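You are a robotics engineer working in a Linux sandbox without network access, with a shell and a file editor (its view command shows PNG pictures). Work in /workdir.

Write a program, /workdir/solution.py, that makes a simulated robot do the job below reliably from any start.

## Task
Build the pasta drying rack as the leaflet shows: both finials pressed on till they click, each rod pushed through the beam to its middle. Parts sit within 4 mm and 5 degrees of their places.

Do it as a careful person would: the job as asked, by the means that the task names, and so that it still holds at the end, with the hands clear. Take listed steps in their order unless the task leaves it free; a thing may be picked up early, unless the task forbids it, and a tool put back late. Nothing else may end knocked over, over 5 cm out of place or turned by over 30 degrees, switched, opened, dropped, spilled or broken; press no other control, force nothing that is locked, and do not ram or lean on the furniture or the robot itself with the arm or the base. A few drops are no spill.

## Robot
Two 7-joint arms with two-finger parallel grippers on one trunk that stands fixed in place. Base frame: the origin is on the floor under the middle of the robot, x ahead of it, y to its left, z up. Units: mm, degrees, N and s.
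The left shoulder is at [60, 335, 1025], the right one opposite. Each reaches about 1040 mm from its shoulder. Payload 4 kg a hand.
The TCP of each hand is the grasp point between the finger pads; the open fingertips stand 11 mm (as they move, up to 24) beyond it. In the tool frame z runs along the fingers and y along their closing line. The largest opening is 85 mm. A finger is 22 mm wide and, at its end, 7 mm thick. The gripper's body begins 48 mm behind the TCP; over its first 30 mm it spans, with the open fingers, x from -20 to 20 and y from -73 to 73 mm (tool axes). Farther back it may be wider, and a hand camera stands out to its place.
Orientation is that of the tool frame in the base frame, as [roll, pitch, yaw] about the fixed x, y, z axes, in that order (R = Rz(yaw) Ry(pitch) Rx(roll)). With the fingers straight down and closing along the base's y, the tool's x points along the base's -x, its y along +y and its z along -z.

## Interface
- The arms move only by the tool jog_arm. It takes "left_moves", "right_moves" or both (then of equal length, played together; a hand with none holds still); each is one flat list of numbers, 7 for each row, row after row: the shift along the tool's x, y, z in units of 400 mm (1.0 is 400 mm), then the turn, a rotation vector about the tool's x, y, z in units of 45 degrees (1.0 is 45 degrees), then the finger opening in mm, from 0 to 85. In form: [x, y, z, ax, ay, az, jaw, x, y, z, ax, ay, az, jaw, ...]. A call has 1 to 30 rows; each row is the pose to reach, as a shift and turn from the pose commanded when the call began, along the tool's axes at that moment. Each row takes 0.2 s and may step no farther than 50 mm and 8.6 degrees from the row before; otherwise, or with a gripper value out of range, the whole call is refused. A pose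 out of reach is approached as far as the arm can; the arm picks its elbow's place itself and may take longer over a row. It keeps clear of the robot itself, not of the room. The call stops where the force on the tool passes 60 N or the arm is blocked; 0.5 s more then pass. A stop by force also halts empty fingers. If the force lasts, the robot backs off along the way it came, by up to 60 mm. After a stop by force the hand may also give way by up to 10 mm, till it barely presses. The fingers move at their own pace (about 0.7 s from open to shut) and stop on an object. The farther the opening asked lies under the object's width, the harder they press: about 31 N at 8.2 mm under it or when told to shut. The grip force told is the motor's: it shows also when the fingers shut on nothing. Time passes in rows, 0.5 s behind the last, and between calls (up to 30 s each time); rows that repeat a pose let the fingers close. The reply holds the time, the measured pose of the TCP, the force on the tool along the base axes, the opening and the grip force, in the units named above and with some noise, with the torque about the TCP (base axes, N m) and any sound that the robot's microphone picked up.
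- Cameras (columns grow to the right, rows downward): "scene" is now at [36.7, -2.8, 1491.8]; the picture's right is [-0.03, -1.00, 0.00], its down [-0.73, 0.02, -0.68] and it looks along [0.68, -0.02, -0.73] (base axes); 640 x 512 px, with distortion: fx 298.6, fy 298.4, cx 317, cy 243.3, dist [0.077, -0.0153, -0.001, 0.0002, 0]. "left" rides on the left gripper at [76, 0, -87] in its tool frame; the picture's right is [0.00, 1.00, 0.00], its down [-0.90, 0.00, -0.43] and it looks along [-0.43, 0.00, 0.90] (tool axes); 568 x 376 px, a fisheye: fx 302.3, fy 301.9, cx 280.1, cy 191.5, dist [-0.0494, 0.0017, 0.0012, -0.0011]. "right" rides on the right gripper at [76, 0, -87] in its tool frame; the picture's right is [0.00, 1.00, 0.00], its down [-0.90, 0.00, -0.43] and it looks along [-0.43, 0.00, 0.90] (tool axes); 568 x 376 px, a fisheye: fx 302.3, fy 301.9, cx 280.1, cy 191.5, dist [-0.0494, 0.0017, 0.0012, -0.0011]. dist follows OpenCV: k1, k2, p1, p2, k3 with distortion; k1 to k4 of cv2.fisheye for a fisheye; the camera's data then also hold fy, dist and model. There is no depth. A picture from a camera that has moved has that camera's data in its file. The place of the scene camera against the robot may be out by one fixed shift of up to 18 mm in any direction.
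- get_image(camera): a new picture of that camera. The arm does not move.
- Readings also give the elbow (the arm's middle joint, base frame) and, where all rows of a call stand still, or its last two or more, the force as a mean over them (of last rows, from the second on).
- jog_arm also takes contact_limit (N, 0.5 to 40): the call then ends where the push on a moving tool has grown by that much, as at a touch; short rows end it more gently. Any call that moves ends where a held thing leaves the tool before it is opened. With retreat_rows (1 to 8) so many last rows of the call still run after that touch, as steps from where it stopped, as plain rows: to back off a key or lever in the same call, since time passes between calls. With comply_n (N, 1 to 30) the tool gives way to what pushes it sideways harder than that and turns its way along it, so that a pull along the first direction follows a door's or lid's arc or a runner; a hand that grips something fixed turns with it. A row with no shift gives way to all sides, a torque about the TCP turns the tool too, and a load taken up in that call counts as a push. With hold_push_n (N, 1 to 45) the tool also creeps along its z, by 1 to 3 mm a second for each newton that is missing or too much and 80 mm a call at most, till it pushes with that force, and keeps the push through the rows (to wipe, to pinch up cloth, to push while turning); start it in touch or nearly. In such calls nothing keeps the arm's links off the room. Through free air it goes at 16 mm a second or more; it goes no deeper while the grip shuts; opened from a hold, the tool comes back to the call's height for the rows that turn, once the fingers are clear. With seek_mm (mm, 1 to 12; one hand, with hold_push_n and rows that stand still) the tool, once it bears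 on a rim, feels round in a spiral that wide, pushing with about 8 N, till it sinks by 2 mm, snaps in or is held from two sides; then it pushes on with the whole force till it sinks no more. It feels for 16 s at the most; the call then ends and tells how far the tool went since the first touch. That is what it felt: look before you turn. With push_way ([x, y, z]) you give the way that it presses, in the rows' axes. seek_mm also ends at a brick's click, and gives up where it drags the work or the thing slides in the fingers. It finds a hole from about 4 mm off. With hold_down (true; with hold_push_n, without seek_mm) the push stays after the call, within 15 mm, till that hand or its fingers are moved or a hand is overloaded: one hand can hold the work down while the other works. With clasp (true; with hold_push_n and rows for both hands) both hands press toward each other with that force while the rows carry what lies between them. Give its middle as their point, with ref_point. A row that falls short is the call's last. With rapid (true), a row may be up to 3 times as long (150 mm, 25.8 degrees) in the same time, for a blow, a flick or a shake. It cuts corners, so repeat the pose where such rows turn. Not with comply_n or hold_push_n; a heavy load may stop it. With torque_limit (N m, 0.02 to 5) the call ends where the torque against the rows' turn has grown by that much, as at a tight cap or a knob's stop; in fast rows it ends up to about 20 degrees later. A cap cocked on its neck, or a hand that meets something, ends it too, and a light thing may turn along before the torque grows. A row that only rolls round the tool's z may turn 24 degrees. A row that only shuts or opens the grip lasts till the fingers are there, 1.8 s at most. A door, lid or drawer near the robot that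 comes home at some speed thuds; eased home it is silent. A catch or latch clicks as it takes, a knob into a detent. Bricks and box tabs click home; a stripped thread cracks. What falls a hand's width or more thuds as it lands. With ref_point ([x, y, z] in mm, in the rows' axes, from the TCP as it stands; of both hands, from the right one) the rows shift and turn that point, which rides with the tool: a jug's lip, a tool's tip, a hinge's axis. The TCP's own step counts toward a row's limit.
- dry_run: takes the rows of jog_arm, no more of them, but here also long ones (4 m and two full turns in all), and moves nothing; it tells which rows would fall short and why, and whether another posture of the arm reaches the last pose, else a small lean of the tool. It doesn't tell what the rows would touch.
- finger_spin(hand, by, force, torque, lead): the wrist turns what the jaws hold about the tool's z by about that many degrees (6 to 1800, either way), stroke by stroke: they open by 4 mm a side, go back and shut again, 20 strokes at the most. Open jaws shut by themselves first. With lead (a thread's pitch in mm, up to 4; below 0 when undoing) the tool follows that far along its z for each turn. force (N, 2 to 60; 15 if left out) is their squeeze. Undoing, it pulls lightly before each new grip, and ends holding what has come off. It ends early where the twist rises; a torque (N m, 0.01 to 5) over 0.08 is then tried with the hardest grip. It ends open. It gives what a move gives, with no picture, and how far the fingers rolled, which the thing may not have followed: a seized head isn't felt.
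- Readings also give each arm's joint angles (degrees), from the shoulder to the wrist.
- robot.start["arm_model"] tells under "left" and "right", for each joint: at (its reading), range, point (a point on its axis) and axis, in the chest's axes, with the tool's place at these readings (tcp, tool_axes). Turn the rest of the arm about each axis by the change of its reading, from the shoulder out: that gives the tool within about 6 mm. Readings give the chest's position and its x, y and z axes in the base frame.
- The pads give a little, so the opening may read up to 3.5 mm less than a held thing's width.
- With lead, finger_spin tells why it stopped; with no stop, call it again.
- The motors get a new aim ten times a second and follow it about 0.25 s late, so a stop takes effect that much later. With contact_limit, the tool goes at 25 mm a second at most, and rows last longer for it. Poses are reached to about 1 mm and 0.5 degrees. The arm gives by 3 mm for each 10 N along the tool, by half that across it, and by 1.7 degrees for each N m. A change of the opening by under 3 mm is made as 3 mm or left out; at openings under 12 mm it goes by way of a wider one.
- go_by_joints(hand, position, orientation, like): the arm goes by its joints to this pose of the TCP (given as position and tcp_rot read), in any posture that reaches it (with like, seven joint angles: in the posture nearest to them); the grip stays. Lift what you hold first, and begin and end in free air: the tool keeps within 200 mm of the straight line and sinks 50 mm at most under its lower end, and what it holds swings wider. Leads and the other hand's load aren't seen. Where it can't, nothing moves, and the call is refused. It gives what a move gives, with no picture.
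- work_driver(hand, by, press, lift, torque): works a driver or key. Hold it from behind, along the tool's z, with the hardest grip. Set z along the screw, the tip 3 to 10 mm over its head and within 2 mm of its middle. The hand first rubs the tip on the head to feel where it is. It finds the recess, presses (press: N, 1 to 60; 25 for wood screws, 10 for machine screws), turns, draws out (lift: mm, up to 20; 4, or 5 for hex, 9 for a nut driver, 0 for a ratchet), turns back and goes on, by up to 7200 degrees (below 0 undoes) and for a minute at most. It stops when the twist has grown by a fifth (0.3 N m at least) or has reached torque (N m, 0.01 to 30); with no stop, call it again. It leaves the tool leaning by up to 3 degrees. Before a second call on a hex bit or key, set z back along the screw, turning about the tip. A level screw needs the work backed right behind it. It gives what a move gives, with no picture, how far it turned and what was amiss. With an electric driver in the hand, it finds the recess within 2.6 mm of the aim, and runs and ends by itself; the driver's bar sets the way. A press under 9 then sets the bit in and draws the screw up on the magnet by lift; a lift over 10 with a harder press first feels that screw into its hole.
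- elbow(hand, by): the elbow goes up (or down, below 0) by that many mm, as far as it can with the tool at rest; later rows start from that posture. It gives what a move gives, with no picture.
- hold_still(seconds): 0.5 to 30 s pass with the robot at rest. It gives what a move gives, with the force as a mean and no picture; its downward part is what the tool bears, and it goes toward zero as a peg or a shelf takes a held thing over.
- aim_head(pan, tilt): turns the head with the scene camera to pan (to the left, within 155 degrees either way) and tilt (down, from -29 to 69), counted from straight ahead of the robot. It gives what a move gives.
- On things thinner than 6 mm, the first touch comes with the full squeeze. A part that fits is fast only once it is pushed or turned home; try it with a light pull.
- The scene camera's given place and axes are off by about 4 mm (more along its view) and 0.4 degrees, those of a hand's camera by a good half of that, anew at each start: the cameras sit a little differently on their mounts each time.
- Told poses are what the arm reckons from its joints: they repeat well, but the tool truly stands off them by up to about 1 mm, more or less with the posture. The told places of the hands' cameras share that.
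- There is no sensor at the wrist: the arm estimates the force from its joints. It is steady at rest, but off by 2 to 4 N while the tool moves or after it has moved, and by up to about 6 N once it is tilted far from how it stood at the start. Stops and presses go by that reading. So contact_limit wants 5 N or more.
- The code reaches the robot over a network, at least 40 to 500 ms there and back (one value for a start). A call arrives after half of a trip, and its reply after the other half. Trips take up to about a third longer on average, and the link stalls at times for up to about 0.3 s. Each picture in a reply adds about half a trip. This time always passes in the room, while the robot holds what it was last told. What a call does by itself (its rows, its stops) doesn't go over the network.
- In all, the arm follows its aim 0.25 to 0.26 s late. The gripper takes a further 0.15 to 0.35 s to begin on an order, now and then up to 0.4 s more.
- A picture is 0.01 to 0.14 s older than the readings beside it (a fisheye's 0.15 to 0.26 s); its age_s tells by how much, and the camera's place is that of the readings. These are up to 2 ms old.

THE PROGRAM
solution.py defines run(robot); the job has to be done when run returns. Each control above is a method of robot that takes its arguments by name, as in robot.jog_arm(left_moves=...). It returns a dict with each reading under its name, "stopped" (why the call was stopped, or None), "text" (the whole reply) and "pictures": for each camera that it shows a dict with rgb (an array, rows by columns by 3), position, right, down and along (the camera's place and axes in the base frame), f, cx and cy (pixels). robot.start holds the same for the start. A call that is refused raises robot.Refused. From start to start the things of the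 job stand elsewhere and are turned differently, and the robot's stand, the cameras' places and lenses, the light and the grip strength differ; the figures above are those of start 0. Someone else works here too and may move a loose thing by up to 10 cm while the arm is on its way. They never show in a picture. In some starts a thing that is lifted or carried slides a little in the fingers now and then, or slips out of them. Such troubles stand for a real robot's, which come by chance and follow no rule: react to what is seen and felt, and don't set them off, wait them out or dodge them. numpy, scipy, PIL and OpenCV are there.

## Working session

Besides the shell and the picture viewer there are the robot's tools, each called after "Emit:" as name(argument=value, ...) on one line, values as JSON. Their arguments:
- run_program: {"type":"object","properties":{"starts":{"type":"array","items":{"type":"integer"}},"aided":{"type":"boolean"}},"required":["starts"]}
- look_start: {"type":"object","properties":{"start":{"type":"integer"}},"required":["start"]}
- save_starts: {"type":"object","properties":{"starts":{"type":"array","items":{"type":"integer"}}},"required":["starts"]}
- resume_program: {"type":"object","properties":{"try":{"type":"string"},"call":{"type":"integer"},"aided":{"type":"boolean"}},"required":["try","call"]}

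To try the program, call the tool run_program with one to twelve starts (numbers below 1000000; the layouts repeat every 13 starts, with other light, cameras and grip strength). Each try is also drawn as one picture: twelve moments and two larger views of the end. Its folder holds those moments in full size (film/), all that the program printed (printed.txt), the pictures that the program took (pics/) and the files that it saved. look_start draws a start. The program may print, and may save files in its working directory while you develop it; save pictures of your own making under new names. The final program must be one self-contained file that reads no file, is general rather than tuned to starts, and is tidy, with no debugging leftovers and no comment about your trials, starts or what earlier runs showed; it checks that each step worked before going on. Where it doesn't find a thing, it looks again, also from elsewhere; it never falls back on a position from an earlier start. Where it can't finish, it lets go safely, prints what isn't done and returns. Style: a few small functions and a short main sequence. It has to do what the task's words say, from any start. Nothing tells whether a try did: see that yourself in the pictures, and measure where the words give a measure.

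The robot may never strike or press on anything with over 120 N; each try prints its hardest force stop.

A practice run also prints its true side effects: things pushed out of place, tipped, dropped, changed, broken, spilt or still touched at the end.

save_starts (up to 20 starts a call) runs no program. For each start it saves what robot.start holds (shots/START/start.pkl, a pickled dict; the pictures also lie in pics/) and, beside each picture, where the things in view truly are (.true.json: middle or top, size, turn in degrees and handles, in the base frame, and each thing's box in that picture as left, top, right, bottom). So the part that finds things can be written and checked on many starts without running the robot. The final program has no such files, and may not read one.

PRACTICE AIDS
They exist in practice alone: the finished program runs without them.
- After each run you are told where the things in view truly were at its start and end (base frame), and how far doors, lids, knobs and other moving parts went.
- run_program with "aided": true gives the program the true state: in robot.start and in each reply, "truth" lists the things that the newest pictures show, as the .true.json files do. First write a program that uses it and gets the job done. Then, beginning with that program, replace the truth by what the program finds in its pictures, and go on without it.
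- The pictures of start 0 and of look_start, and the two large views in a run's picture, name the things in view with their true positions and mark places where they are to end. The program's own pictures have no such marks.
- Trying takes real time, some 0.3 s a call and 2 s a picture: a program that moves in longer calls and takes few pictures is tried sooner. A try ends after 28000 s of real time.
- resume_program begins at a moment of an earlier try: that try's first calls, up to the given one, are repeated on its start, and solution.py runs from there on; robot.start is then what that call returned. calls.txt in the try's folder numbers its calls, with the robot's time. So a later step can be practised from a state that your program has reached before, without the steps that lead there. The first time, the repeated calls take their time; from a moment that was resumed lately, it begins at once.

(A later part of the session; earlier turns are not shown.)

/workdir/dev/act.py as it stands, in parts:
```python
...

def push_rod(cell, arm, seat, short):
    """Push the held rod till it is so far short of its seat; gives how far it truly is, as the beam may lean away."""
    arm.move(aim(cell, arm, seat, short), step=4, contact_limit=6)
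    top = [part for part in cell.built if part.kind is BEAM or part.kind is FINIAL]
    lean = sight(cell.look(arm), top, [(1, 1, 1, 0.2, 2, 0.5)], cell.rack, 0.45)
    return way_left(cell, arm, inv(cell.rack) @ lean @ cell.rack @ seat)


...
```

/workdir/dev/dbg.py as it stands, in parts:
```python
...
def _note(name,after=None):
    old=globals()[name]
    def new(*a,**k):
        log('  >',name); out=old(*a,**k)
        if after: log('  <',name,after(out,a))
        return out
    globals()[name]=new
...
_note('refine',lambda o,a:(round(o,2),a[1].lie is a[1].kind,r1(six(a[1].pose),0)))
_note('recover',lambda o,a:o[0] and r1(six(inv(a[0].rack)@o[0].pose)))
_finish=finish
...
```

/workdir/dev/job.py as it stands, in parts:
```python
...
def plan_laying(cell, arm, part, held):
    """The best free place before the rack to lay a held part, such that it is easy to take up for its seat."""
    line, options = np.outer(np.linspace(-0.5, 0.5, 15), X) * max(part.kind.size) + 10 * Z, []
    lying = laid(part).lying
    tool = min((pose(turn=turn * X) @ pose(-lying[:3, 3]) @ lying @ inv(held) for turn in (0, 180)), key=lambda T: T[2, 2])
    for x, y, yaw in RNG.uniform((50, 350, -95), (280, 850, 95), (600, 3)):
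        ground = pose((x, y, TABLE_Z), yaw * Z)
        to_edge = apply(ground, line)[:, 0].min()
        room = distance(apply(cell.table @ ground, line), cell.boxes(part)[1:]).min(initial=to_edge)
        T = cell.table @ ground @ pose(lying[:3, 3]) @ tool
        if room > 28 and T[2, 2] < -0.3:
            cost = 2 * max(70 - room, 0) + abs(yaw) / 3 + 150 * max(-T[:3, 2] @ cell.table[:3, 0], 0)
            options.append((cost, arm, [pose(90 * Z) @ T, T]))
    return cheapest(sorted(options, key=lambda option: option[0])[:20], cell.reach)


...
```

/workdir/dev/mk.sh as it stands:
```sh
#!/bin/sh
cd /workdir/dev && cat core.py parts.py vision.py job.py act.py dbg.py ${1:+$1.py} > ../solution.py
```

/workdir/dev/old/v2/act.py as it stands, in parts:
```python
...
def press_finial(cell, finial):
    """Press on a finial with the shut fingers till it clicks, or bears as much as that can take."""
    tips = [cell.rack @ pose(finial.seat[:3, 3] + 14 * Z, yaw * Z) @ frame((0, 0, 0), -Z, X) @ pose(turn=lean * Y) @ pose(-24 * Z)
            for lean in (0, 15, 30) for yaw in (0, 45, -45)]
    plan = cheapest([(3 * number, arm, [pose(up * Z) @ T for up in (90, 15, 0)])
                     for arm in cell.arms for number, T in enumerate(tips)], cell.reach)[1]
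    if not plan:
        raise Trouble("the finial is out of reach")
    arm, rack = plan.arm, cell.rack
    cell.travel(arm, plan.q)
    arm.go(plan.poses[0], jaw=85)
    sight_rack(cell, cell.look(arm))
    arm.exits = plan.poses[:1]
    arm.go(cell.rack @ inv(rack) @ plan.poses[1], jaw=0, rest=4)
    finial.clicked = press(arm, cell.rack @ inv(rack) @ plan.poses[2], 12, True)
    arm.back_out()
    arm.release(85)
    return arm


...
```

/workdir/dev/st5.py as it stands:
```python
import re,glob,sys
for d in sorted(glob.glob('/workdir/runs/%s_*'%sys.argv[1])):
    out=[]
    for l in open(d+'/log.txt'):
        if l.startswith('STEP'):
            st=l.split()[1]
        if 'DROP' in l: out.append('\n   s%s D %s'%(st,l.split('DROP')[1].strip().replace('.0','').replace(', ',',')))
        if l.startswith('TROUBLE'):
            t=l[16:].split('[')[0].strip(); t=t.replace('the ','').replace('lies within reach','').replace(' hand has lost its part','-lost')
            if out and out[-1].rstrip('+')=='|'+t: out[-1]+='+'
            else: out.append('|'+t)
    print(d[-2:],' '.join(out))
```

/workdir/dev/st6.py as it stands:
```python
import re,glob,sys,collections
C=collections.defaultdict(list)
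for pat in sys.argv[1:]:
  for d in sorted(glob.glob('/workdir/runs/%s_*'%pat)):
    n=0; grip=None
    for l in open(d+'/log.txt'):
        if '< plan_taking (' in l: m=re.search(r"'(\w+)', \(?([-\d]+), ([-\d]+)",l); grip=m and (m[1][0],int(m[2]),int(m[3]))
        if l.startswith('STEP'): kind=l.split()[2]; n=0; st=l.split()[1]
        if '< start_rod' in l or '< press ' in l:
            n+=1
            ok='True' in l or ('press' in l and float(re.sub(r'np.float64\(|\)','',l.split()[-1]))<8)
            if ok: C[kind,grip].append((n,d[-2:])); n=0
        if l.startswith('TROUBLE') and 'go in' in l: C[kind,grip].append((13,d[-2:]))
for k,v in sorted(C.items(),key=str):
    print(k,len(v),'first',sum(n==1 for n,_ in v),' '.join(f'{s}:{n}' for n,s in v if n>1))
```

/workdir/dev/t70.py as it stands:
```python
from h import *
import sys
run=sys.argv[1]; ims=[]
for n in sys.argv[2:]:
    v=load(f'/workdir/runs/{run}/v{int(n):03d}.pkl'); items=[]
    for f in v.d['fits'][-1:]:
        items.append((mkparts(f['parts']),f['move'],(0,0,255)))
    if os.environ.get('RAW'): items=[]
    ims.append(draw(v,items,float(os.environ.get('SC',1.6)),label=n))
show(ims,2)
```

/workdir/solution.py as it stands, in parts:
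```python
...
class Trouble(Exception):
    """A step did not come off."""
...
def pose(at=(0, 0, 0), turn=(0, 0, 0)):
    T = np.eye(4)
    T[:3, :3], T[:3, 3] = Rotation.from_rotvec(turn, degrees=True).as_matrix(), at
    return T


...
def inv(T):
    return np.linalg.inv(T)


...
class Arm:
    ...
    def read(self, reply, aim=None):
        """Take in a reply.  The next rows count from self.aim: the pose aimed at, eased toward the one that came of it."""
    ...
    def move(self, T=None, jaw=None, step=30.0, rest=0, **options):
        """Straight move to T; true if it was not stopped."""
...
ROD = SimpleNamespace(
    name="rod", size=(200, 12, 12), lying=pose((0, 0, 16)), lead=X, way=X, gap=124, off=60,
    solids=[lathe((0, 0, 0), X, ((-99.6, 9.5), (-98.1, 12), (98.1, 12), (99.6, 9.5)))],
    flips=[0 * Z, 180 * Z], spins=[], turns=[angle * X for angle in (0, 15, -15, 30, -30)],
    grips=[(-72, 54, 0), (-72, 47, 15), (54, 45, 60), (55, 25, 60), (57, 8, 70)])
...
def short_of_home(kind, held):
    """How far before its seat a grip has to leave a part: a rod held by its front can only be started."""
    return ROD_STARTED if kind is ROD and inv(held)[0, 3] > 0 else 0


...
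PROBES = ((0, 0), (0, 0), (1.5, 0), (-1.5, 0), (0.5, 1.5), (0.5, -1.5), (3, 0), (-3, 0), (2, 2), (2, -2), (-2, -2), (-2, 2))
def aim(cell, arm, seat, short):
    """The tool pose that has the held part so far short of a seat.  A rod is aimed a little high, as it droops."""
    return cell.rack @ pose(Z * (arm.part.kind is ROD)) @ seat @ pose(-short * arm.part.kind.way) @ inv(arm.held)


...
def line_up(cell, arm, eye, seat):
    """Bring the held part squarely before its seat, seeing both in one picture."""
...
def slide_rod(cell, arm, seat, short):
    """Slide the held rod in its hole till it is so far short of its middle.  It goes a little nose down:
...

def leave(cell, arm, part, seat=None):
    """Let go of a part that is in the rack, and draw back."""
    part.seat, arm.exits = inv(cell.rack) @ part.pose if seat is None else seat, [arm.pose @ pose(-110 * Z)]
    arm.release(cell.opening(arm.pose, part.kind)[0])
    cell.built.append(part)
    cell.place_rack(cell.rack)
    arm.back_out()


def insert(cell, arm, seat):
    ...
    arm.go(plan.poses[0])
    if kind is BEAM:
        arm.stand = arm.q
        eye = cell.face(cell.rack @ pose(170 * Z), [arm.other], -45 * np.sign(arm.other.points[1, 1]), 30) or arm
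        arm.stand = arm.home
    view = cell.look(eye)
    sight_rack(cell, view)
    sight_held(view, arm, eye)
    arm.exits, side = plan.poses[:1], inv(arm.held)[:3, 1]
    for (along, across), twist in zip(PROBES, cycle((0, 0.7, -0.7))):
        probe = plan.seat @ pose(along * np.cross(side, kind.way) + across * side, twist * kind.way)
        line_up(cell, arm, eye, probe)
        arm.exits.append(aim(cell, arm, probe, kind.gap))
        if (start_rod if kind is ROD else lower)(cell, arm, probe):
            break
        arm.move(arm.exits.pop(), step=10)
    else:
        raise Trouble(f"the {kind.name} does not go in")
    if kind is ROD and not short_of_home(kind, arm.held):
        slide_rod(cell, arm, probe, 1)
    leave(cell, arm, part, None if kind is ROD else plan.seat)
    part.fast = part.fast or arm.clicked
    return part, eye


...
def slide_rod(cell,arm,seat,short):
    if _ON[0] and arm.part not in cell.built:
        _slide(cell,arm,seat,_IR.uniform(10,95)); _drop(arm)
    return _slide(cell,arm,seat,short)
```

```bash
cd /workdir/dev && python - <<'EOF'
def edit(name,pairs):
    s=open(name+'.py').read()
    for a,b in pairs:
        assert s.count(a)==1,(name,a)
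        s=s.replace(a,b)
    open(name+'.py','w').write(s)
edit('job',[('''    tool = min((pose(turn=turn * X) @ pose(-lying[:3, 3]) @ lying @ inv(held) for turn in (0, 180)), key=lambda T: T[2, 2])
''','''    tools = [pose(turn=turn * X) @ pose(-lying[:3, 3]) @ lying @ inv(held) for turn in (0, 180)]
    tool = min(tools, key=lambda T: T[2, 2])
''')])
edit('act',[('''    arm.exits, side = plan.poses[:1], inv(arm.held)[:3, 1]
    for (along, across), twist in zip(PROBES, cycle((0, 0.7, -0.7))):
        probe = plan.seat @ pose(along * np.cross(side, kind.way) + across * side, twist * kind.way)
        line_up(cell, arm, eye, probe)
        arm.exits.append(aim(cell, arm, probe, kind.gap))
        if (start_rod if kind is ROD else lower)(cell, arm, probe):
            break
        arm.move(arm.exits.pop(), step=10)
    else:
        raise Trouble(f"the {kind.name} does not go in")
    if kind is ROD and not short_of_home(kind, arm.held):
        slide_rod(cell, arm, probe, 1)
''','''    arm.exits = plan.poses[:1]
    found = feel_in(cell, arm, eye, plan.seat)
    if kind is ROD and not short_of_home(kind, arm.held):
        slide_rod(cell, arm, found, 1)
'''),
('''def leave(cell, arm, part, seat=None):''','''def feel_in(cell, arm, eye, seat):
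    """Try the held part at its seat, and close around it, till it enters; gives the seat as it was found."""
    kind, side = arm.part.kind, inv(arm.held)[:3, 1]
    for (along, across), twist in zip(PROBES, cycle((0, 0.7, -0.7))):
        probe = seat @ pose(along * np.cross(side, kind.way) + across * side, twist * kind.way)
        line_up(cell, arm, eye, probe)
        arm.exits.append(aim(cell, arm, probe, kind.gap))
        if (start_rod if kind is ROD else lower)(cell, arm, probe):
            return probe
        arm.move(arm.exits.pop(), step=10)
    raise Trouble(f"the {kind.name} does not go in")


def leave(cell, arm, part, seat=None):''')])
s=open('dbg.py').read()
if 'push_rod' not in s:
    s=s.replace("_note('recover'","_note('push_rod',lambda o,a:(round(a[3],1),round(o,1)))\n_note('recover'")
    open('dbg.py','w').write(s)
EOF
time python t17.py 200 2>&1 | tail -16 | cut -c1-150; cd ..; sh dev/mk.sh; python -c "import ast;ast.parse(open('/workdir/solution.py').read())"; grep -c "_drop" solution.py
```

```text
200 13 start 16 home 72 lrr first 19 home 79[[429,626],[469,-491]] 14 near 32 sing [94, 0, 4, 78] uR45:x7,z21,L29 uR32:x5,z18,L30 bL30>69,24W:x-1,z32,
0
real	0m16.136s
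user	0m15.645s
sys	0m0.694s
```

Emit:
run_program(starts=[105,106,107,108,109,110,111,112,113,114,115,116])

```text
start 105: the program ran to its end; ended at 818 s after 483 calls; force stops 0; side effects: none; picture: runs/042_start105/film.png
truly, at the start (base frame, mm): pasta rack base middle [806.0, -45.0, 753.0], turned 75.0 degrees; rack upright middle [596.0, 33.0, 754.0], turned -100.0 degrees; rack upright middle [609.0, -210.0, 754.0], turned -82.0 degrees; rack beam middle [670.0, -117.0, 755.0], turned -91.0 degrees; drying rod middle [654.0, 348.0, 756.0], turned -64.0 degrees; drying rod middle [673.0, 310.0, 756.0], turned -64.0 degrees; drying rod middle [691.0, 273.0, 756.0], turned -64.0 degrees; drying rod middle [710.0, 235.0, 756.0], turned -64.0 degrees; drying rod middle [762.0, -378.0, 756.0], turned -106.0 degrees; drying rod middle [750.0, -418.0, 756.0], turned -106.0 degrees; drying rod middle [738.0, -458.0, 756.0], turned -106.0 degrees; drying rod middle [727.0, -499.0, 756.0], turned -106.0 degrees; rack finial middle [524.0, 151.0, 754.0], turned -162.0 degrees; rack finial middle [608.0, -352.0, 754.0], turned -152.0 degrees; rod rest middle [682.0, 291.0, 746.0], turned -64.0 degrees; rod rest middle [744.0, -438.0, 746.0], turned -106.0 degrees
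truly, at the end (base frame, mm): pasta rack base middle [806.0, -46.0, 753.0], turned 75.0 degrees; rack upright middle [844.0, 100.0, 853.0], turned 165.0 degrees; rack upright middle [768.0, -190.0, 853.0], turned 75.0 degrees; rack beam middle [807.0, -46.0, 932.0], turned 75.0 degrees; drying rod middle [836.0, 66.0, 932.0], turned -105.0 degrees; drying rod middle [826.0, 34.0, 932.0], turned -105.0 degrees; drying rod middle [818.0, 2.0, 932.0], turned -105.0 degrees; drying rod middle [811.0, -30.0, 932.0], turned -105.0 degrees; drying rod middle [802.0, -62.0, 932.0], turned -105.0 degrees; drying rod middle [793.0, -94.0, 932.0], turned -105.0 degrees; drying rod middle [786.0, -126.0, 932.0], turned -105.0 degrees; drying rod middle [779.0, -158.0, 932.0], turned -104.0 degrees; rack finial middle [844.0, 100.0, 961.0], turned 171.0 degrees; rack finial middle [768.0, -190.0, 961.0], turned -132.0 degrees; rod rest middle [744.0, -438.0, 746.0], turned -106.0 degrees; rod rest middle [682.0, 291.0, 746.0], turned -64.0 degrees
The rack is built.

start 106: the program ran to its end; ended at 953 s after 500 calls; force stops 0; side effects: none; picture: runs/042_start106/film.png
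truly, at the start (base frame, mm): pasta rack base middle [786.0, 11.0, 753.0], turned -95.0 degrees; rack upright middle [580.0, 111.0, 754.0], turned -90.0 degrees; rack upright middle [571.0, -125.0, 754.0], turned -88.0 degrees; rack beam middle [656.0, 4.0, 755.0], turned -97.0 degrees; drying rod middle [654.0, 387.0, 756.0], turned -65.0 degrees; drying rod middle [671.0, 349.0, 756.0], turned -65.0 degrees; drying rod middle [689.0, 311.0, 756.0], turned -65.0 degrees; drying rod middle [706.0, 273.0, 756.0], turned -65.0 degrees; drying rod middle [747.0, -325.0, 756.0], turned -82.0 degrees; drying rod middle [753.0, -367.0, 756.0], turned -82.0 degrees; drying rod middle [759.0, -409.0, 756.0], turned -82.0 degrees; drying rod middle [764.0, -450.0, 756.0], turned -82.0 degrees; rack finial middle [532.0, 36.0, 754.0], turned 162.0 degrees; rack finial middle [519.0, -56.0, 754.0], turned 128.0 degrees; rod rest middle [756.0, -388.0, 746.0], turned -82.0 degrees
truly, at the end (base frame, mm): pasta rack base middle [786.0, 11.0, 753.0], turned -95.0 degrees; rack upright middle [800.0, 161.0, 853.0], turned 175.0 degrees; rack upright middle [772.0, -138.0, 853.0], turned -5.0 degrees; rack beam middle [786.0, 12.0, 932.0], turned -95.0 degrees; drying rod middle [789.0, 61.0, 932.0], turned -96.0 degrees; drying rod middle [797.0, 126.0, 932.0], turned 84.0 degrees; drying rod middle [794.0, 94.0, 932.0], turned -96.0 degrees; drying rod middle [786.0, 28.0, 932.0], turned -96.0 degrees; drying rod middle [783.0, -5.0, 932.0], turned -95.0 degrees; drying rod middle [783.0, -38.0, 932.0], turned -96.0 degrees; drying rod middle [779.0, -70.0, 932.0], turned -95.0 degrees; drying rod middle [776.0, -104.0, 932.0], turned -95.0 degrees; rack finial middle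 [800.0, 161.0, 961.0], turned 149.0 degrees; rack finial middle [772.0, -138.0, 961.0], turned 94.0 degrees; rod rest middle [756.0, -388.0, 746.0], turned -82.0 degrees; rod rest middle [680.0, 330.0, 746.0], turned -66.0 degrees
Trouble: the right hand has lost its part
The rack is built.

start 107: the program ran to its end; ended at 990 s after 529 calls; force stops 0; side effects: none; picture: runs/042_start107/film.png
truly, at the start (base frame, mm): pasta rack base middle [787.0, -65.0, 753.0], turned -87.0 degrees; rack upright middle [570.0, 132.0, 754.0], turned -86.0 degrees; rack upright middle [578.0, -133.0, 754.0], turned -93.0 degrees; rack beam middle [638.0, -83.0, 755.0], turned -87.0 degrees; drying rod middle [732.0, 402.0, 756.0], turned -87.0 degrees; drying rod middle [734.0, 361.0, 756.0], turned -87.0 degrees; drying rod middle [736.0, 319.0, 756.0], turned -87.0 degrees; drying rod middle [738.0, 277.0, 756.0], turned -87.0 degrees; drying rod middle [716.0, -327.0, 756.0], turned -106.0 degrees; drying rod middle [704.0, -368.0, 756.0], turned -106.0 degrees; drying rod middle [692.0, -408.0, 756.0], turned -106.0 degrees; drying rod middle [681.0, -448.0, 756.0], turned -106.0 degrees; rack finial middle [683.0, 139.0, 754.0], turned -162.0 degrees; rack finial middle [522.0, -202.0, 754.0], turned -2.0 degrees; rod rest middle [735.0, 340.0, 746.0], turned -87.0 degrees; rod rest middle [698.0, -388.0, 746.0], turned -106.0 degrees
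truly, at the end (base frame, mm): pasta rack base middle [787.0, -65.0, 753.0], turned -87.0 degrees; rack upright middle [780.0, 85.0, 853.0], turned -177.0 degrees; rack upright middle [794.0, -215.0, 853.0], turned 3.0 degrees; rack beam middle [787.0, -65.0, 932.0], turned -87.0 degrees; drying rod middle [781.0, 51.0, 932.0], turned -88.0 degrees; drying rod middle [783.0, 18.0, 932.0], turned -88.0 degrees; drying rod middle [785.0, -15.0, 932.0], turned -88.0 degrees; drying rod middle [786.0, -48.0, 932.0], turned -87.0 degrees; drying rod middle [788.0, -81.0, 932.0], turned -88.0 degrees; drying rod middle [790.0, -114.0, 932.0], turned -88.0 degrees; drying rod middle [792.0, -147.0, 932.0], turned -87.0 degrees; drying rod middle [793.0, -180.0, 932.0], turned -87.0 degrees; rack finial middle [780.0, 85.0, 961.0], turned -161.0 degrees; rack finial middle [794.0, -215.0, 961.0], turned -49.0 degrees; rod rest middle [698.0, -387.0, 746.0], turned -107.0 degrees
The rack is built.

start 108: the program ran to its end; ended at 951 s after 546 calls; force stops 0; side effects: none; picture: runs/042_start108/film.png
truly, at the start (base frame, mm): pasta rack base middle [795.0, -35.0, 753.0], turned -107.0 degrees; rack upright middle [574.0, 82.0, 754.0], turned -83.0 degrees; rack upright middle [563.0, -213.0, 754.0], turned -87.0 degrees; rack beam middle [652.0, -14.0, 755.0], turned -88.0 degrees; drying rod middle [766.0, 381.0, 756.0], turned -91.0 degrees; drying rod middle [765.0, 339.0, 756.0], turned -91.0 degrees; drying rod middle [765.0, 297.0, 756.0], turned -91.0 degrees; drying rod middle [764.0, 255.0, 756.0], turned -91.0 degrees; drying rod middle [752.0, -291.0, 756.0], turned -80.0 degrees; drying rod middle [759.0, -332.0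, 756.0], turned -80.0 degrees; drying rod middle [767.0, -373.0, 756.0], turned -80.0 degrees; drying rod middle [775.0, -415.0, 756.0], turned -80.0 degrees; rack finial middle [511.0, 54.0, 754.0], turned 124.0 degrees; rack finial middle [496.0, -280.0, 754.0], turned 65.0 degrees; rod rest middle [765.0, 318.0, 746.0], turned -91.0 degrees
truly, at the end (base frame, mm): pasta rack base middle [795.0, -35.0, 753.0], turned -107.0 degrees; rack upright middle [838.0, 109.0, 853.0], turned 163.0 degrees; rack upright middle [752.0, -179.0, 853.0], turned 73.0 degrees; rack beam middle [795.0, -35.0, 932.0], turned -107.0 degrees; drying rod middle [829.0, 76.0, 932.0], turned 73.0 degrees; drying rod middle [819.0, 44.0, 932.0], turned -107.0 degrees; drying rod middle [810.0, 13.0, 932.0], turned -106.0 degrees; drying rod middle [800.0, -19.0, 932.0], turned -107.0 degrees; drying rod middle [791.0, -51.0, 932.0], turned -107.0 degrees; drying rod middle [782.0, -82.0, 932.0], turned -107.0 degrees; drying rod middle [772.0, -114.0, 932.0], turned -107.0 degrees; drying rod middle [760.0, -145.0, 932.0], turned -107.0 degrees; rack finial middle [838.0, 109.0, 961.0], turned 119.0 degrees; rack finial middle [752.0, -179.0, 961.0], turned 143.0 degrees
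Trouble: the left hand has lost its part
The rack is built.

start 109: the simulator could not run this start; take another

start 110: the program ran to its end; ended at 1613 s after 755 calls; force stops 0; side effects: pr rod7 on the floor; picture: runs/042_start110/film.png
truly, at the start (base frame, mm): pasta rack base middle [772.0, -65.0, 753.0], turned -102.0 degrees; rack upright middle [566.0, 126.0, 754.0], turned -93.0 degrees; rack upright middle [568.0, -170.0, 754.0], turned -94.0 degrees; rack beam middle [630.0, 7.0, 755.0], turned -88.0 degrees; drying rod middle [665.0, 405.0, 756.0], turned -96.0 degrees; drying rod middle [661.0, 364.0, 756.0], turned -96.0 degrees; drying rod middle [656.0, 322.0, 756.0], turned -96.0 degrees; drying rod middle [652.0, 280.0, 756.0], turned -96.0 degrees; drying rod middle [727.0, -367.0, 756.0], turned -55.0 degrees; drying rod middle [751.0, -401.0, 756.0], turned -55.0 degrees; drying rod middle [775.0, -436.0, 756.0], turned -55.0 degrees; drying rod middle [799.0, -470.0, 756.0], turned -55.0 degrees; rack finial middle [509.0, 147.0, 754.0], turned 64.0 degrees; rack finial middle [619.0, -212.0, 754.0], turned -93.0 degrees; rod rest middle [658.0, 343.0, 746.0], turned -96.0 degrees
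truly, at the end (base frame, mm): pasta rack base middle [772.0, -65.0, 753.0], turned -102.0 degrees; rack upright middle [804.0, 82.0, 853.0], turned 168.0 degrees; rack upright middle [740.0, -211.0, 853.0], turned -12.0 degrees; rack beam middle [772.0, -64.0, 932.0], turned -102.0 degrees; drying rod middle [792.0, 49.0, 932.0], turned -102.0 degrees; drying rod middle [787.0, 16.0, 932.0], turned -102.0 degrees; drying rod middle [775.0, -48.0, 932.0], turned -102.0 degrees; drying rod middle [780.0, -16.0, 932.0], turned -103.0 degrees; drying rod middle [768.0, -80.0, 932.0], turned -103.0 degrees; drying rod middle [756.0, -111.0, 932.0], turned -102.0 degrees; drying rod middle [750.0, -144.0, 932.0], turned -102.0 degrees; drying rod middle [794.0, -477.0, 6.0], turned -82.0 degrees; rack finial middle [804.0, 82.0, 961.0], turned 22.0 degrees; rack finial middle [740.0, -211.0, 961.0], turned -132.0 degrees; rod rest middle [763.0, -419.0, 746.0], turned -55.0 degrees; rod rest middle [658.0, 343.0, 746.0], turned -96.0 degrees
Trouble: the right hand has lost its part
Trouble: no rod lies within reach
Trouble: no rod lies within reach
Trouble: no rod lies within reach
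Trouble: no rod lies within reach
Trouble: no rod lies within reach
Trouble: no rod lies within reach
Stopped: no rod lies within reach
Not done: rod, centring the rods

start 111: the program ran to its end; ended at 958 s after 513 calls; force stops 0; side effects: none; picture: runs/042_start111/film.png
truly, at the start (base frame, mm): pasta rack base middle [831.0, -151.0, 753.0], turned -82.0 degrees; rack upright middle [584.0, 1.0, 754.0], turned -89.0 degrees; rack upright middle [591.0, -260.0, 754.0], turned -85.0 degrees; rack beam middle [661.0, -188.0, 755.0], turned -93.0 degrees; drying rod middle [664.0, 299.0, 756.0], turned -70.0 degrees; drying rod middle [679.0, 259.0, 756.0], turned -70.0 degrees; drying rod middle [693.0, 220.0, 756.0], turned -70.0 degrees; drying rod middle [707.0, 180.0, 756.0], turned -70.0 degrees; drying rod middle [689.0, -441.0, 756.0], turned -112.0 degrees; drying rod middle [674.0, -480.0, 756.0], turned -112.0 degrees; drying rod middle [658.0, -519.0, 756.0], turned -112.0 degrees; drying rod middle [643.0, -558.0, 756.0], turned -112.0 degrees; rack finial middle [529.0, 15.0, 754.0], turned -53.0 degrees; rack finial middle [526.0, -195.0, 754.0], turned -7.0 degrees; rod rest middle [686.0, 240.0, 746.0], turned -70.0 degrees; rod rest middle [666.0, -499.0, 746.0], turned -112.0 degrees
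truly, at the end (base frame, mm): pasta rack base middle [831.0, -151.0, 753.0], turned -82.0 degrees; rack upright middle [811.0, -3.0, 853.0], turned -172.0 degrees; rack upright middle [851.0, -300.0, 853.0], turned 8.0 degrees; rack beam middle [831.0, -151.0, 932.0], turned -82.0 degrees; drying rod middle [815.0, -36.0, 932.0], turned -82.0 degrees; drying rod middle [820.0, -69.0, 932.0], turned -83.0 degrees; drying rod middle [824.0, -102.0, 932.0], turned -84.0 degrees; drying rod middle [829.0, -135.0, 932.0], turned -83.0 degrees; drying rod middle [832.0, -168.0, 932.0], turned -83.0 degrees; drying rod middle [838.0, -200.0, 932.0], turned -83.0 degrees; drying rod middle [842.0, -232.0, 932.0], turned -82.0 degrees; drying rod middle [845.0, -265.0, 932.0], turned -82.0 degrees; rack finial middle [811.0, -3.0, 961.0], turned -54.0 degrees; rack finial middle [851.0, -300.0, 961.0], turned -65.0 degrees; rod rest middle [666.0, -499.0, 746.0], turned -112.0 degrees; rod rest middle [686.0, 240.0, 746.0], turned -70.0 degrees
Trouble: the upright is not where it was
The rack is built.

start 112: the program ran to its end; ended at 1053 s after 560 calls; force stops 0; side effects: none; picture: runs/042_start112/film.png
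truly, at the start (base frame, mm): pasta rack base middle [829.0, 10.0, 753.0], turned -79.0 degrees; rack upright middle [603.0, 144.0, 754.0], turned -79.0 degrees; rack upright middle [634.0, -144.0, 754.0], turned -83.0 degrees; rack beam middle [691.0, -24.0, 755.0], turned -90.0 degrees; drying rod middle [748.0, 427.0, 756.0], turned -78.0 degrees; drying rod middle [757.0, 386.0, 756.0], turned -78.0 degrees; drying rod middle [765.0, 345.0, 756.0], turned -78.0 degrees; drying rod middle [774.0, 304.0, 756.0], turned -78.0 degrees; drying rod middle [700.0, -342.0, 756.0], turned -80.0 degrees; drying rod middle [707.0, -383.0, 756.0], turned -80.0 degrees; drying rod middle [714.0, -425.0, 756.0], turned -80.0 degrees; drying rod middle [721.0, -466.0, 756.0], turned -80.0 degrees; rack finial middle [673.0, 213.0, 754.0], turned -54.0 degrees; rack finial middle [765.0, -256.0, 754.0], turned 22.0 degrees; rod rest middle [761.0, 365.0, 746.0], turned -78.0 degrees
truly, at the end (base frame, mm): pasta rack base middle [829.0, 10.0, 753.0], turned -79.0 degrees; rack upright middle [801.0, 158.0, 853.0], turned -169.0 degrees; rack upright middle [858.0, -137.0, 853.0], turned 11.0 degrees; rack beam middle [830.0, 11.0, 932.0], turned -79.0 degrees; drying rod middle [808.0, 125.0, 932.0], turned -79.0 degrees; drying rod middle [813.0, 91.0, 932.0], turned -79.0 degrees; drying rod middle [820.0, 59.0, 932.0], turned -79.0 degrees; drying rod middle [825.0, 27.0, 932.0], turned -80.0 degrees; drying rod middle [833.0, -5.0, 932.0], turned -79.0 degrees; drying rod middle [839.0, -37.0, 932.0], turned -79.0 degrees; drying rod middle [845.0, -70.0, 932.0], turned -80.0 degrees; drying rod middle [850.0, -103.0, 932.0], turned -79.0 degrees; rack finial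 middle [801.0, 158.0, 961.0], turned -72.0 degrees; rack finial middle [858.0, -137.0, 961.0], turned 28.0 degrees; rod rest middle [710.0, -404.0, 746.0], turned -80.0 degrees
The rack is built.

start 113: the program ran to its end; ended at 865 s after 470 calls; force stops 0; side effects: none; picture: runs/042_start113/film.png
truly, at the start (base frame, mm): pasta rack base middle [792.0, 12.0, 753.0], turned -71.0 degrees; rack upright middle [573.0, 146.0, 754.0], turned -83.0 degrees; rack upright middle [548.0, -100.0, 754.0], turned -93.0 degrees; rack beam middle [651.0, -19.0, 755.0], turned -90.0 degrees; drying rod middle [681.0, 403.0, 756.0], turned -61.0 degrees; drying rod middle [702.0, 366.0, 756.0], turned -61.0 degrees; drying rod middle [722.0, 330.0, 756.0], turned -61.0 degrees; drying rod middle [743.0, 293.0, 756.0], turned -61.0 degrees; drying rod middle [767.0, -332.0, 756.0], turned -89.0 degrees; drying rod middle [767.0, -374.0, 756.0], turned -89.0 degrees; drying rod middle [768.0, -416.0, 756.0], turned -89.0 degrees; drying rod middle [768.0, -458.0, 756.0], turned -89.0 degrees; rack finial middle [513.0, 210.0, 754.0], turned -93.0 degrees; rack finial middle [854.0, -227.0, 754.0], turned 7.0 degrees; rod rest middle [712.0, 348.0, 746.0], turned -61.0 degrees; rod rest middle [767.0, -395.0, 746.0], turned -89.0 degrees
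truly, at the end (base frame, mm): pasta rack base middle [792.0, 12.0, 753.0], turned -71.0 degrees; rack upright middle [742.0, 153.0, 853.0], turned 110.0 degrees; rack upright middle [842.0, -129.0, 853.0], turned 19.0 degrees; rack beam middle [792.0, 12.0, 932.0], turned -70.0 degrees; drying rod middle [753.0, 121.0, 932.0], turned -70.0 degrees; drying rod middle [766.0, 90.0, 932.0], turned -70.0 degrees; drying rod middle [775.0, 58.0, 932.0], turned -70.0 degrees; drying rod middle [787.0, 27.0, 932.0], turned -71.0 degrees; drying rod middle [797.0, -4.0, 932.0], turned -71.0 degrees; drying rod middle [811.0, -34.0, 932.0], turned -71.0 degrees; drying rod middle [821.0, -65.0, 932.0], turned -71.0 degrees; drying rod middle [832.0, -96.0, 932.0], turned -70.0 degrees; rack finial middle [742.0, 153.0, 961.0], turned -102.0 degrees; rack finial middle [842.0, -129.0, 961.0], turned 0.0 degrees; rod rest middle [767.0, -395.0, 746.0], turned -89.0 degrees; rod rest middle [712.0, 348.0, 746.0], turned -60.0 degrees
Trouble: the right hand has lost its part
The rack is built.

start 114: the program ran to its end; ended at 1073 s after 600 calls; force stops 0; side effects: none; picture: runs/042_start114/film.png
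truly, at the start (base frame, mm): pasta rack base middle [779.0, -65.0, 753.0], turned 75.0 degrees; rack upright middle [558.0, -14.0, 754.0], turned -88.0 degrees; rack upright middle [580.0, -252.0, 754.0], turned -90.0 degrees; rack beam middle [628.0, -139.0, 755.0], turned -90.0 degrees; drying rod middle [653.0, 294.0, 756.0], turned -90.0 degrees; drying rod middle [653.0, 252.0, 756.0], turned -90.0 degrees; drying rod middle [652.0, 210.0, 756.0], turned -90.0 degrees; drying rod middle [652.0, 168.0, 756.0], turned -90.0 degrees; drying rod middle [651.0, -419.0, 756.0], turned -72.0 degrees; drying rod middle [664.0, -459.0, 756.0], turned -72.0 degrees; drying rod middle [677.0, -499.0, 756.0], turned -72.0 degrees; drying rod middle [689.0, -539.0, 756.0], turned -72.0 degrees; rack finial middle [644.0, 107.0, 754.0], turned 53.0 degrees; rack finial middle [532.0, -186.0, 754.0], turned -87.0 degrees; rod rest middle [653.0, 231.0, 746.0], turned -90.0 degrees; rod rest middle [670.0, -479.0, 746.0], turned -72.0 degrees
truly, at the end (base frame, mm): pasta rack base middle [776.0, -65.0, 753.0], turned 74.0 degrees; rack upright middle [817.0, 79.0, 853.0], turned 164.0 degrees; rack upright middle [735.0, -209.0, 853.0], turned 74.0 degrees; rack beam middle [776.0, -65.0, 932.0], turned -106.0 degrees; drying rod middle [780.0, -50.0, 932.0], turned -106.0 degrees; drying rod middle [789.0, -18.0, 932.0], turned -106.0 degrees; drying rod middle [798.0, 14.0, 932.0], turned -107.0 degrees; drying rod middle [808.0, 46.0, 932.0], turned -106.0 degrees; drying rod middle [772.0, -81.0, 932.0], turned -107.0 degrees; drying rod middle [762.0, -113.0, 932.0], turned -107.0 degrees; drying rod middle [752.0, -144.0, 932.0], turned -107.0 degrees; drying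 rod middle [744.0, -176.0, 932.0], turned -107.0 degrees; rack finial middle [817.0, 79.0, 961.0], turned 30.0 degrees; rack finial middle [735.0, -209.0, 961.0], turned -30.0 degrees; rod rest middle [653.0, 231.0, 746.0], turned -90.0 degrees; red tape gun middle [694.0, 564.0, 769.0], turned 10.0 degrees
Trouble: the right hand has lost its part
The rack is built.

start 115: the program ran to its end; ended at 819 s after 479 calls; force stops 0; side effects: none; picture: runs/042_start115/film.png
truly, at the start (base frame, mm): pasta rack base middle [790.0, 42.0, 753.0], turned 102.0 degrees; rack upright middle [609.0, 127.0, 754.0], turned -81.0 degrees; rack upright middle [549.0, -159.0, 754.0], turned -81.0 degrees; rack beam middle [670.0, 14.0, 755.0], turned -90.0 degrees; drying rod middle [717.0, 420.0, 756.0], turned -98.0 degrees; drying rod middle [711.0, 378.0, 756.0], turned -98.0 degrees; drying rod middle [705.0, 337.0, 756.0], turned -98.0 degrees; drying rod middle [699.0, 295.0, 756.0], turned -98.0 degrees; drying rod middle [660.0, -319.0, 756.0], turned -99.0 degrees; drying rod middle [653.0, -360.0, 756.0], turned -99.0 degrees; drying rod middle [646.0, -402.0, 756.0], turned -99.0 degrees; drying rod middle [639.0, -443.0, 756.0], turned -99.0 degrees; rack finial middle [580.0, -13.0, 754.0], turned -92.0 degrees; rack finial middle [816.0, -191.0, 754.0], turned -102.0 degrees; rod rest middle [650.0, -381.0, 746.0], turned -99.0 degrees; rod rest middle [708.0, 357.0, 746.0], turned -98.0 degrees
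truly, at the end (base frame, mm): pasta rack base middle [790.0, 42.0, 753.0], turned 102.0 degrees; rack upright middle [760.0, 189.0, 853.0], turned -168.0 degrees; rack upright middle [820.0, -105.0, 853.0], turned 11.0 degrees; rack beam middle [790.0, 42.0, 932.0], turned -78.0 degrees; drying rod middle [769.0, 156.0, 932.0], turned -78.0 degrees; drying rod middle [775.0, 123.0, 932.0], turned -79.0 degrees; drying rod middle [787.0, 59.0, 932.0], turned -79.0 degrees; drying rod middle [781.0, 91.0, 932.0], turned -79.0 degrees; drying rod middle [794.0, 27.0, 932.0], turned -79.0 degrees; drying rod middle [800.0, -6.0, 932.0], turned -79.0 degrees; drying rod middle [808.0, -38.0, 932.0], turned -79.0 degrees; drying rod middle [814.0, -71.0, 932.0], turned -79.0 degrees; rack finial middle [760.0, 189.0, 961.0], turned -93.0 degrees; rack finial middle [820.0, -105.0, 961.0], turned -117.0 degrees; rod rest middle [650.0, -381.0, 746.0], turned -99.0 degrees; rod rest middle [708.0, 357.0, 746.0], turned -98.0 degrees
Trouble: the upright is not where it was
The rack is built.

start 116: the program ran to its end; ended at 987 s after 564 calls; force stops 0; side effects: none; picture: runs/042_start116/film.png
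truly, at the start (base frame, mm): pasta rack base middle [453.0, 620.0, 753.0], turned -38.0 degrees; rack upright middle [260.0, 557.0, 754.0], turned -50.0 degrees; rack upright middle [430.0, 384.0, 754.0], turned -46.0 degrees; rack beam middle [440.0, 462.0, 755.0], turned -44.0 degrees; drying rod middle [122.0, 844.0, 756.0], turned -53.0 degrees; drying rod middle [148.0, 811.0, 756.0], turned -53.0 degrees; drying rod middle [173.0, 777.0, 756.0], turned -53.0 degrees; drying rod middle [199.0, 744.0, 756.0], turned -53.0 degrees; drying rod middle [693.0, 403.0, 756.0], turned -12.0 degrees; drying rod middle [734.0, 394.0, 756.0], turned -12.0 degrees; drying rod middle [775.0, 385.0, 756.0], turned -12.0 degrees; drying rod middle [816.0, 376.0, 756.0], turned -12.0 degrees; rack finial middle [281.0, 451.0, 754.0], turned 37.0 degrees; rack finial middle [491.0, 236.0, 754.0], turned -143.0 degrees; rod rest middle [160.0, 794.0, 746.0], turned -53.0 degrees; red tape gun middle [-49.0, 1031.0, 769.0], turned 55.0 degrees
truly, at the end (base frame, mm): pasta rack base middle [453.0, 620.0, 753.0], turned -38.0 degrees; rack upright middle [334.0, 713.0, 854.0], turned 142.0 degrees; rack upright middle [572.0, 529.0, 854.0], turned 52.0 degrees; rack beam middle [453.0, 621.0, 932.0], turned -38.0 degrees; drying rod middle [361.0, 691.0, 932.0], turned 142.0 degrees; drying rod middle [388.0, 672.0, 932.0], turned -39.0 degrees; drying rod middle [414.0, 651.0, 932.0], turned -38.0 degrees; drying rod middle [440.0, 631.0, 932.0], turned -38.0 degrees; drying rod middle [466.0, 611.0, 932.0], turned -39.0 degrees; drying rod middle [492.0, 590.0, 932.0], turned -39.0 degrees; drying rod middle [519.0, 571.0, 932.0], turned -39.0 degrees; drying rod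 middle [543.0, 549.0, 932.0], turned -38.0 degrees; rack finial middle [334.0, 712.0, 961.0], turned 176.0 degrees; rack finial middle [571.0, 529.0, 961.0], turned -143.0 degrees; rod rest middle [754.0, 390.0, 746.0], turned -12.0 degrees
The rack is built.
```

```bash
cd /workdir; python dev/st5.py 042 | cut -c1-400; grep -l "leant\|hardest press\|blocked" runs/042_*/log.txt runs/042_*/printed.txt; cd dev; python t73.py 042; cd ..; python dev/st6.py 042 | tail -20; python dev/st4.py 042 | tail -15
```

```text
05 
06 |right-lost
07 
08 |left-lost
10 |right-lost |no rod +++++
11 |upright is not where it was
12 
13 |right-lost
14 |right-lost
15 |upright is not where it was
16 
042 107 r45 rz-0.3 p-1.5 d-1.8 1.6 0.4 *-0.0 *-0.2
042 110 l25 rz-0.0 p-0.0 d0.8 *-0.4 *-0.6 | r25 rz0.3 p0.0 d0.3 0.8 0.6 0.6 | r25 rz0.7 p-0.1 d0.3 *-0.0 0.6 | r25 rz0.5 p0.0 d0.5 0.5 *-0.1 *-0.1 |
042 111 r45 rz0.6 p1.2 d0.1 *0.4 *0.7
042 112 r45 rz0.9 p0.1 d0.5 *-0.0 *0.2 | r45 rz0.7 p0.2 d0.5 *-0.1 *0.3 | r45 rz0.9 p0.1 d1.1 1.0 0.4 *0.3 *0.2
042 114 r25 rz1.0 p-0.0 d0.5 *0.8 *0.8 | r25 rz0.8 p-0.0 d0.7 *0.1 *0.5 | r25 rz1.0 p-0.0 d1.5 0.2 0.2 *0.7 *0.3 | r25 rz0.9 p-0.0 d0.6 -0.2 0.3 2.2 *-1.2 *-1.0
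042 116 l8 rz0.2 p-0.0 d0.7 *-0.4 *-0.2 | l8 rz0.6 p-0.0 d1.5 0.7 -0.1 *0.4 *0.4 | l8 rz0.6 p-0.1 d0.6 *0.2 *0.2 | l8 rz0.7 p-0.0 d0.5 0.6 *0.3 *0.5 | l45 rz0.2 p-0.1 d0.0 *0.1 *0.0 |
('beam', ('l', -10, 30)) 1 first 1 
('beam', ('l', -10, 45)) 2 first 2 
('beam', ('r', -10, 10)) 5 first 5 
('beam', ('r', -10, 45)) 3 first 3 
('finial', ('l', 0, 35)) 14 first 14 
('finial', ('r', 0, 35)) 9 first 9 
('rod', ('l', -72, 47)) 10 first 9 16:2
('rod', ('l', -72, 54)) 30 first 27 08:2 11:2 12:2
('rod', ('l', 54, 45)) 1 first 1 
('rod', ('l', 55, 25)) 1 first 1 
('rod', ('l', 57, 8)) 4 first 2 16:3 16:2
('rod', ('r', -72, 47)) 8 first 7 08:2
('rod', ('r', -72, 54)) 21 first 18 05:2 05:2 13:2
('rod', ('r', 54, 45)) 5 first 3 07:3 12:3
('rod', ('r', 55, 25)) 7 first 3 10:2 10:2 14:3 14:4
('upright', ('l', -15, 32)) 3 first 2 14:2
('upright', ('l', -15, 45)) 9 first 9 
('upright', ('r', -15, 32)) 8 first 8 
('upright', ('r', -15, 45)) 2 first 1 08:2
05 slid       -           -           -           -           -           -           -           -     Traceback (most recent call last):
  File "/workdir/dev/st4.py", line 19, in <module>
    print('   v%3d '%next(iter(r.values()))[2],' '.join('%5.1f(%+.1f)'%r[k][:2] if k in r else '     -     ' for k in range(8)))
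                     ~~~~^^^^^^^^^^^^^^^^^^
StopIteration
```

```bash
cd /workdir; grep -n "STEP\|TROUBLE" runs/042_start110/log.txt | tail -22; n=$(grep -n "TROUBLE" runs/042_start110/log.txt | head -1 | cut -d: -f1); sed -n "$((n-22)),$((n+2))p" runs/042_start110/log.txt | sed 's/, /,/g; s/  */ /g' | cut -c1-260; ls runs/042_start109 2>/dev/null | head
```

```text
374:STEP 4 finial 137
450:STEP 5 rod 168
504:STEP 6 rod 199
556:STEP 7 rod 228
612:STEP 8 rod 261
702:STEP 9 rod 307
817:STEP 10 rod 364
915:STEP 11 rod 411
1028:STEP 12 rod 465
1046:TROUBLE Trouble the right hand has lost its part ['fetch', 'back_out', 'move', 'read']
1105:STEP 12 rod 519
1131:TROUBLE Trouble no rod lies within reach ['fetch']
1193:STEP 12 rod 564
1220:TROUBLE Trouble no rod lies within reach ['fetch']
1295:STEP 12 rod 611
1320:TROUBLE Trouble no rod lies within reach ['fetch']
1382:STEP 12 rod 655
1409:TROUBLE Trouble no rod lies within reach ['fetch']
1482:STEP 12 rod 700
1509:TROUBLE Trouble no rod lies within reach ['fetch']
1572:STEP 12 rod 747
1598:TROUBLE Trouble no rod lies within reach ['fetch']
 > sight_seated
 fit v80 rod s0.1 share 0.83 d[-0.0,0.3,0.0,0.0,-0.0,0.1] at [755.1,-143.9,932.7] 0.0s
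 fit v80 rod s3 share 0.97 d[1.3,0.0,-0.0,0.0,0.0,0.0] at [750.5,-142.8,932.6] 0.0s
 < sight_seated [-5.3,-82.1,178.5,0.0,0.0,0.1]
STEP 12 rod 465
 > plan_taking
 < plan_taking ('right',(55,25,0),[798.5,-473.1,756.1,0.0,-0.0,35.1],[0.0,0.0,0.0],'')
 948.3 r gbj [651.9,-298.7,924.2] F[0.0,-0.2,-0.7] w20.8/0.0 q[21,40,17,76,7,58,-32] dq 0 
 951.9 r gbj [731.4,-398.7,880.1] F[0.4,0.5,-0.1] w20.8/0.1 q[10,56,41,57,-38,70,19] dq 1 
 955.6 r gbj [825.6,-454.0,865.2] F[-0.2,-0.6,0.2] w20.8/0.1 q[-1,72,68,38,-86,83,72] dq 0 
 957.1 r move [843.6,-441.9,807.3] F[0.6,-1.4,0.3] w27.5/0.0 q[-2,77,65,35,-86,78,71] e[-0.2,0.4,0.2,0.0,-0.0,0.2] 
 look v81
 > refine
 fit v81 rod s4 share 1.00 d[1.0,3.5,0.4,0.0,-0.0,-0.1] at [799.5,-469.7,756.5] 0.0s
 fit v81 rod s4 share 1.00 d[0.8,3.3,2.1,0.6,-0.8,-0.1] at [799.3,-469.8,758.2] 0.0s
 fit v81 rod s4 share 1.00 d[1.0,3.5,0.4,0.0,-0.0,-0.1] at [799.5,-469.7,756.4] 0.0s
 fit v81 rod s4 share 0.60 d[2.1,3.9,0.1,0.0,-0.0,-0.1] at [800.6,-469.3,746.1] 0.0s
 < refine (np.float64(1.0),True,[800.0,-470.0,756.0,0.0,-0.0,35.0])
 960.1 r move [844.6,-437.9,808.6] F[-0.7,-1.1,-0.1] w27.5/0.1 q[-1,77,65,35,-86,78,71] e[0.4,-0.1,-0.5,-0.0,0.1,0.1] 
 962.5 r move [844.7,-437.9,769.3] F[0.6,-0.7,0.2] w27.5/0.1 q[0,80,66,36,-89,76,73] e[-0.1,-0.0,0.7,-0.0,0.1,0.1] cl 
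 964.1 r move [844.7,-438.0,769.6] F[1.5,-0.1,-0.3] w11.6/30.3 q[-1,80,66,36,-89,76,73] 
 EXC move Trouble the right hand has lost its part 
TROUBLE Trouble the right hand has lost its part ['fetch','back_out','move','read']
 > withdraw
 971.1 r gbj [765.3,-468.0,940.2] F[0.4,-1.2,-0.7] w0.0/25.2 q[6,64,73,47,-74,88,-3] dq 1 {'heard': 'thud'}
```

```bash
cd /workdir; ls runs/042_start110 | grep -v '^v[0-9]*.pkl' ; cat runs/042_start110/printed.txt | head -5; grep -n "jog_arm\|go_by" runs/042_start110/calls.txt | sed -n 1,1p | cut -c1-200; cd dev; SC=1.2 python t70.py 042_start110 81 82 83 84
```

```text
calls.txt
film
film.png
log.txt
pics
printed.txt
solution.py
Trouble: the right hand has lost its part
Trouble: no rod lies within reach
Trouble: no rod lies within reach
Trouble: no rod lies within reach
Trouble: no rod lies within reach
4:4 6.5 s go_by_joints
```

View /workdir/pics/a.png

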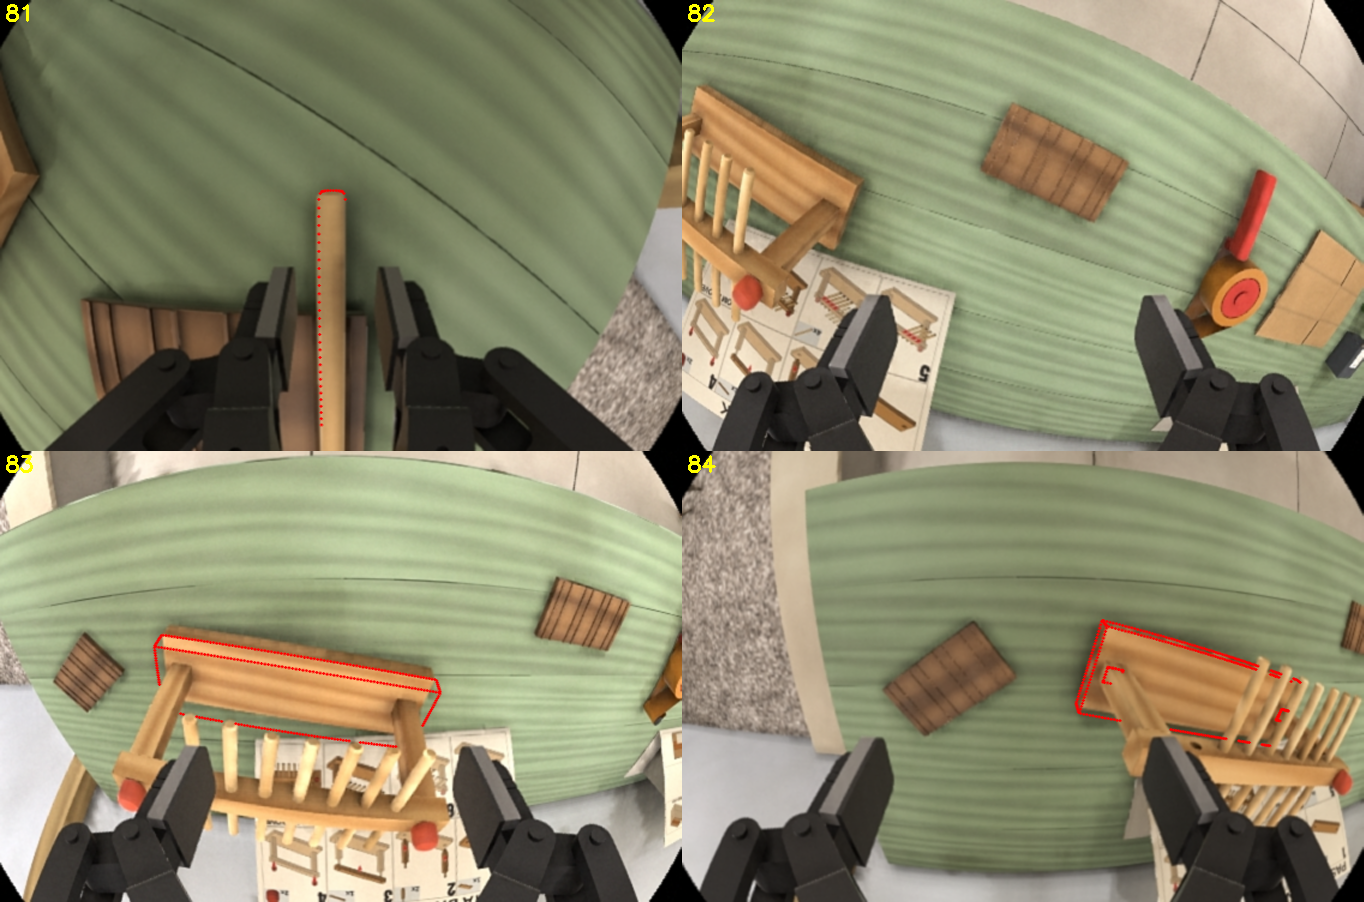

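```bash
cd /workdir; cat dev/only.py; echo ----; cat dev/e13.py | head -30; echo ----; sed -n '672,679p' runs/041_start98/calls.txt; ls shots | tr '\n' ' '
```

```text
def run(robot):
    robot=Counted(robot); cell=Cell(robot); insist(cell,Cell.survey); clear_hands(cell); log('END',robot.n)
----

def run(robot):
    robot=Counted(robot)
    c=Cell(robot); L,R=c.arms
    L.travel(L.home,c.boxes())
    R.travel(np.array([45,55,60,55,-40,70,-150.]),c.boxes())
    pics={}
    for pan,tilt in [(-60,15),(-90,10),(-120,10),(-90,45)]:
        robot.aim_head(pan=pan,tilt=tilt); robot.hold_still(seconds=0.5)
        pics[pan,tilt]=robot.get_image(camera='scene')['pictures']['scene']
    R.stand=R.q
    for i,eye in enumerate([(420,120,1420),(330,-20,1300),(500,-60,1500)]):
        a=unit(np.array([100,-540,1380.])-eye)
        for up in (Z,-Z):
            d=-unit(up-a*(up@a)); z=0.9028*a-0.43*d; x=-0.43*a-0.9028*d
            T=frame(eye,z,x)@pose((-76,0,87)); cost,q=L.posture([T],c.boxes())
            if q is not None and cost<np.inf:
                try:
                    L.travel(q,c.boxes()); robot.hold_still(seconds=0.5); pics['l',i]=robot.get_image(camera='left')['pictures']['left']; break
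                except Trouble as e: print(e)
    pickle.dump((pics,c.table),open('plant.pkl','wb')); print(list(pics))
----
672 1336.0 s get_image
673 1338.9 s go_by_joints
674 1340.0 s hold_still
675 1340.0 s get_image
676 1345.8 s go_by_joints
677 1350.5 s go_by_joints
678 1351.5 s hold_still
679 1351.5 s get_image
0 1 10 11 12 2 200 201 202 203 204 205 206 207 208 209 210 211 212 213 214 215 216 217 218 219 220 221 222 223 224 225 226 227 228 229 230 231 232 233 234 235 236 237 238 239 3 38 39 4 40 41 42 43 44 45 46 47 48 49 5 50 52 56 59 6 60 61 62 63 64 65 66 67 68 69 7 70 71 72 73 75 77 78 8 84 86 9 90 
```

Emit:
save_starts(starts=[98])

```text
shots/98: start.pkl, pics/000_scene.true.json, pics/000_right.true.json, pics/000_left.true.json
```

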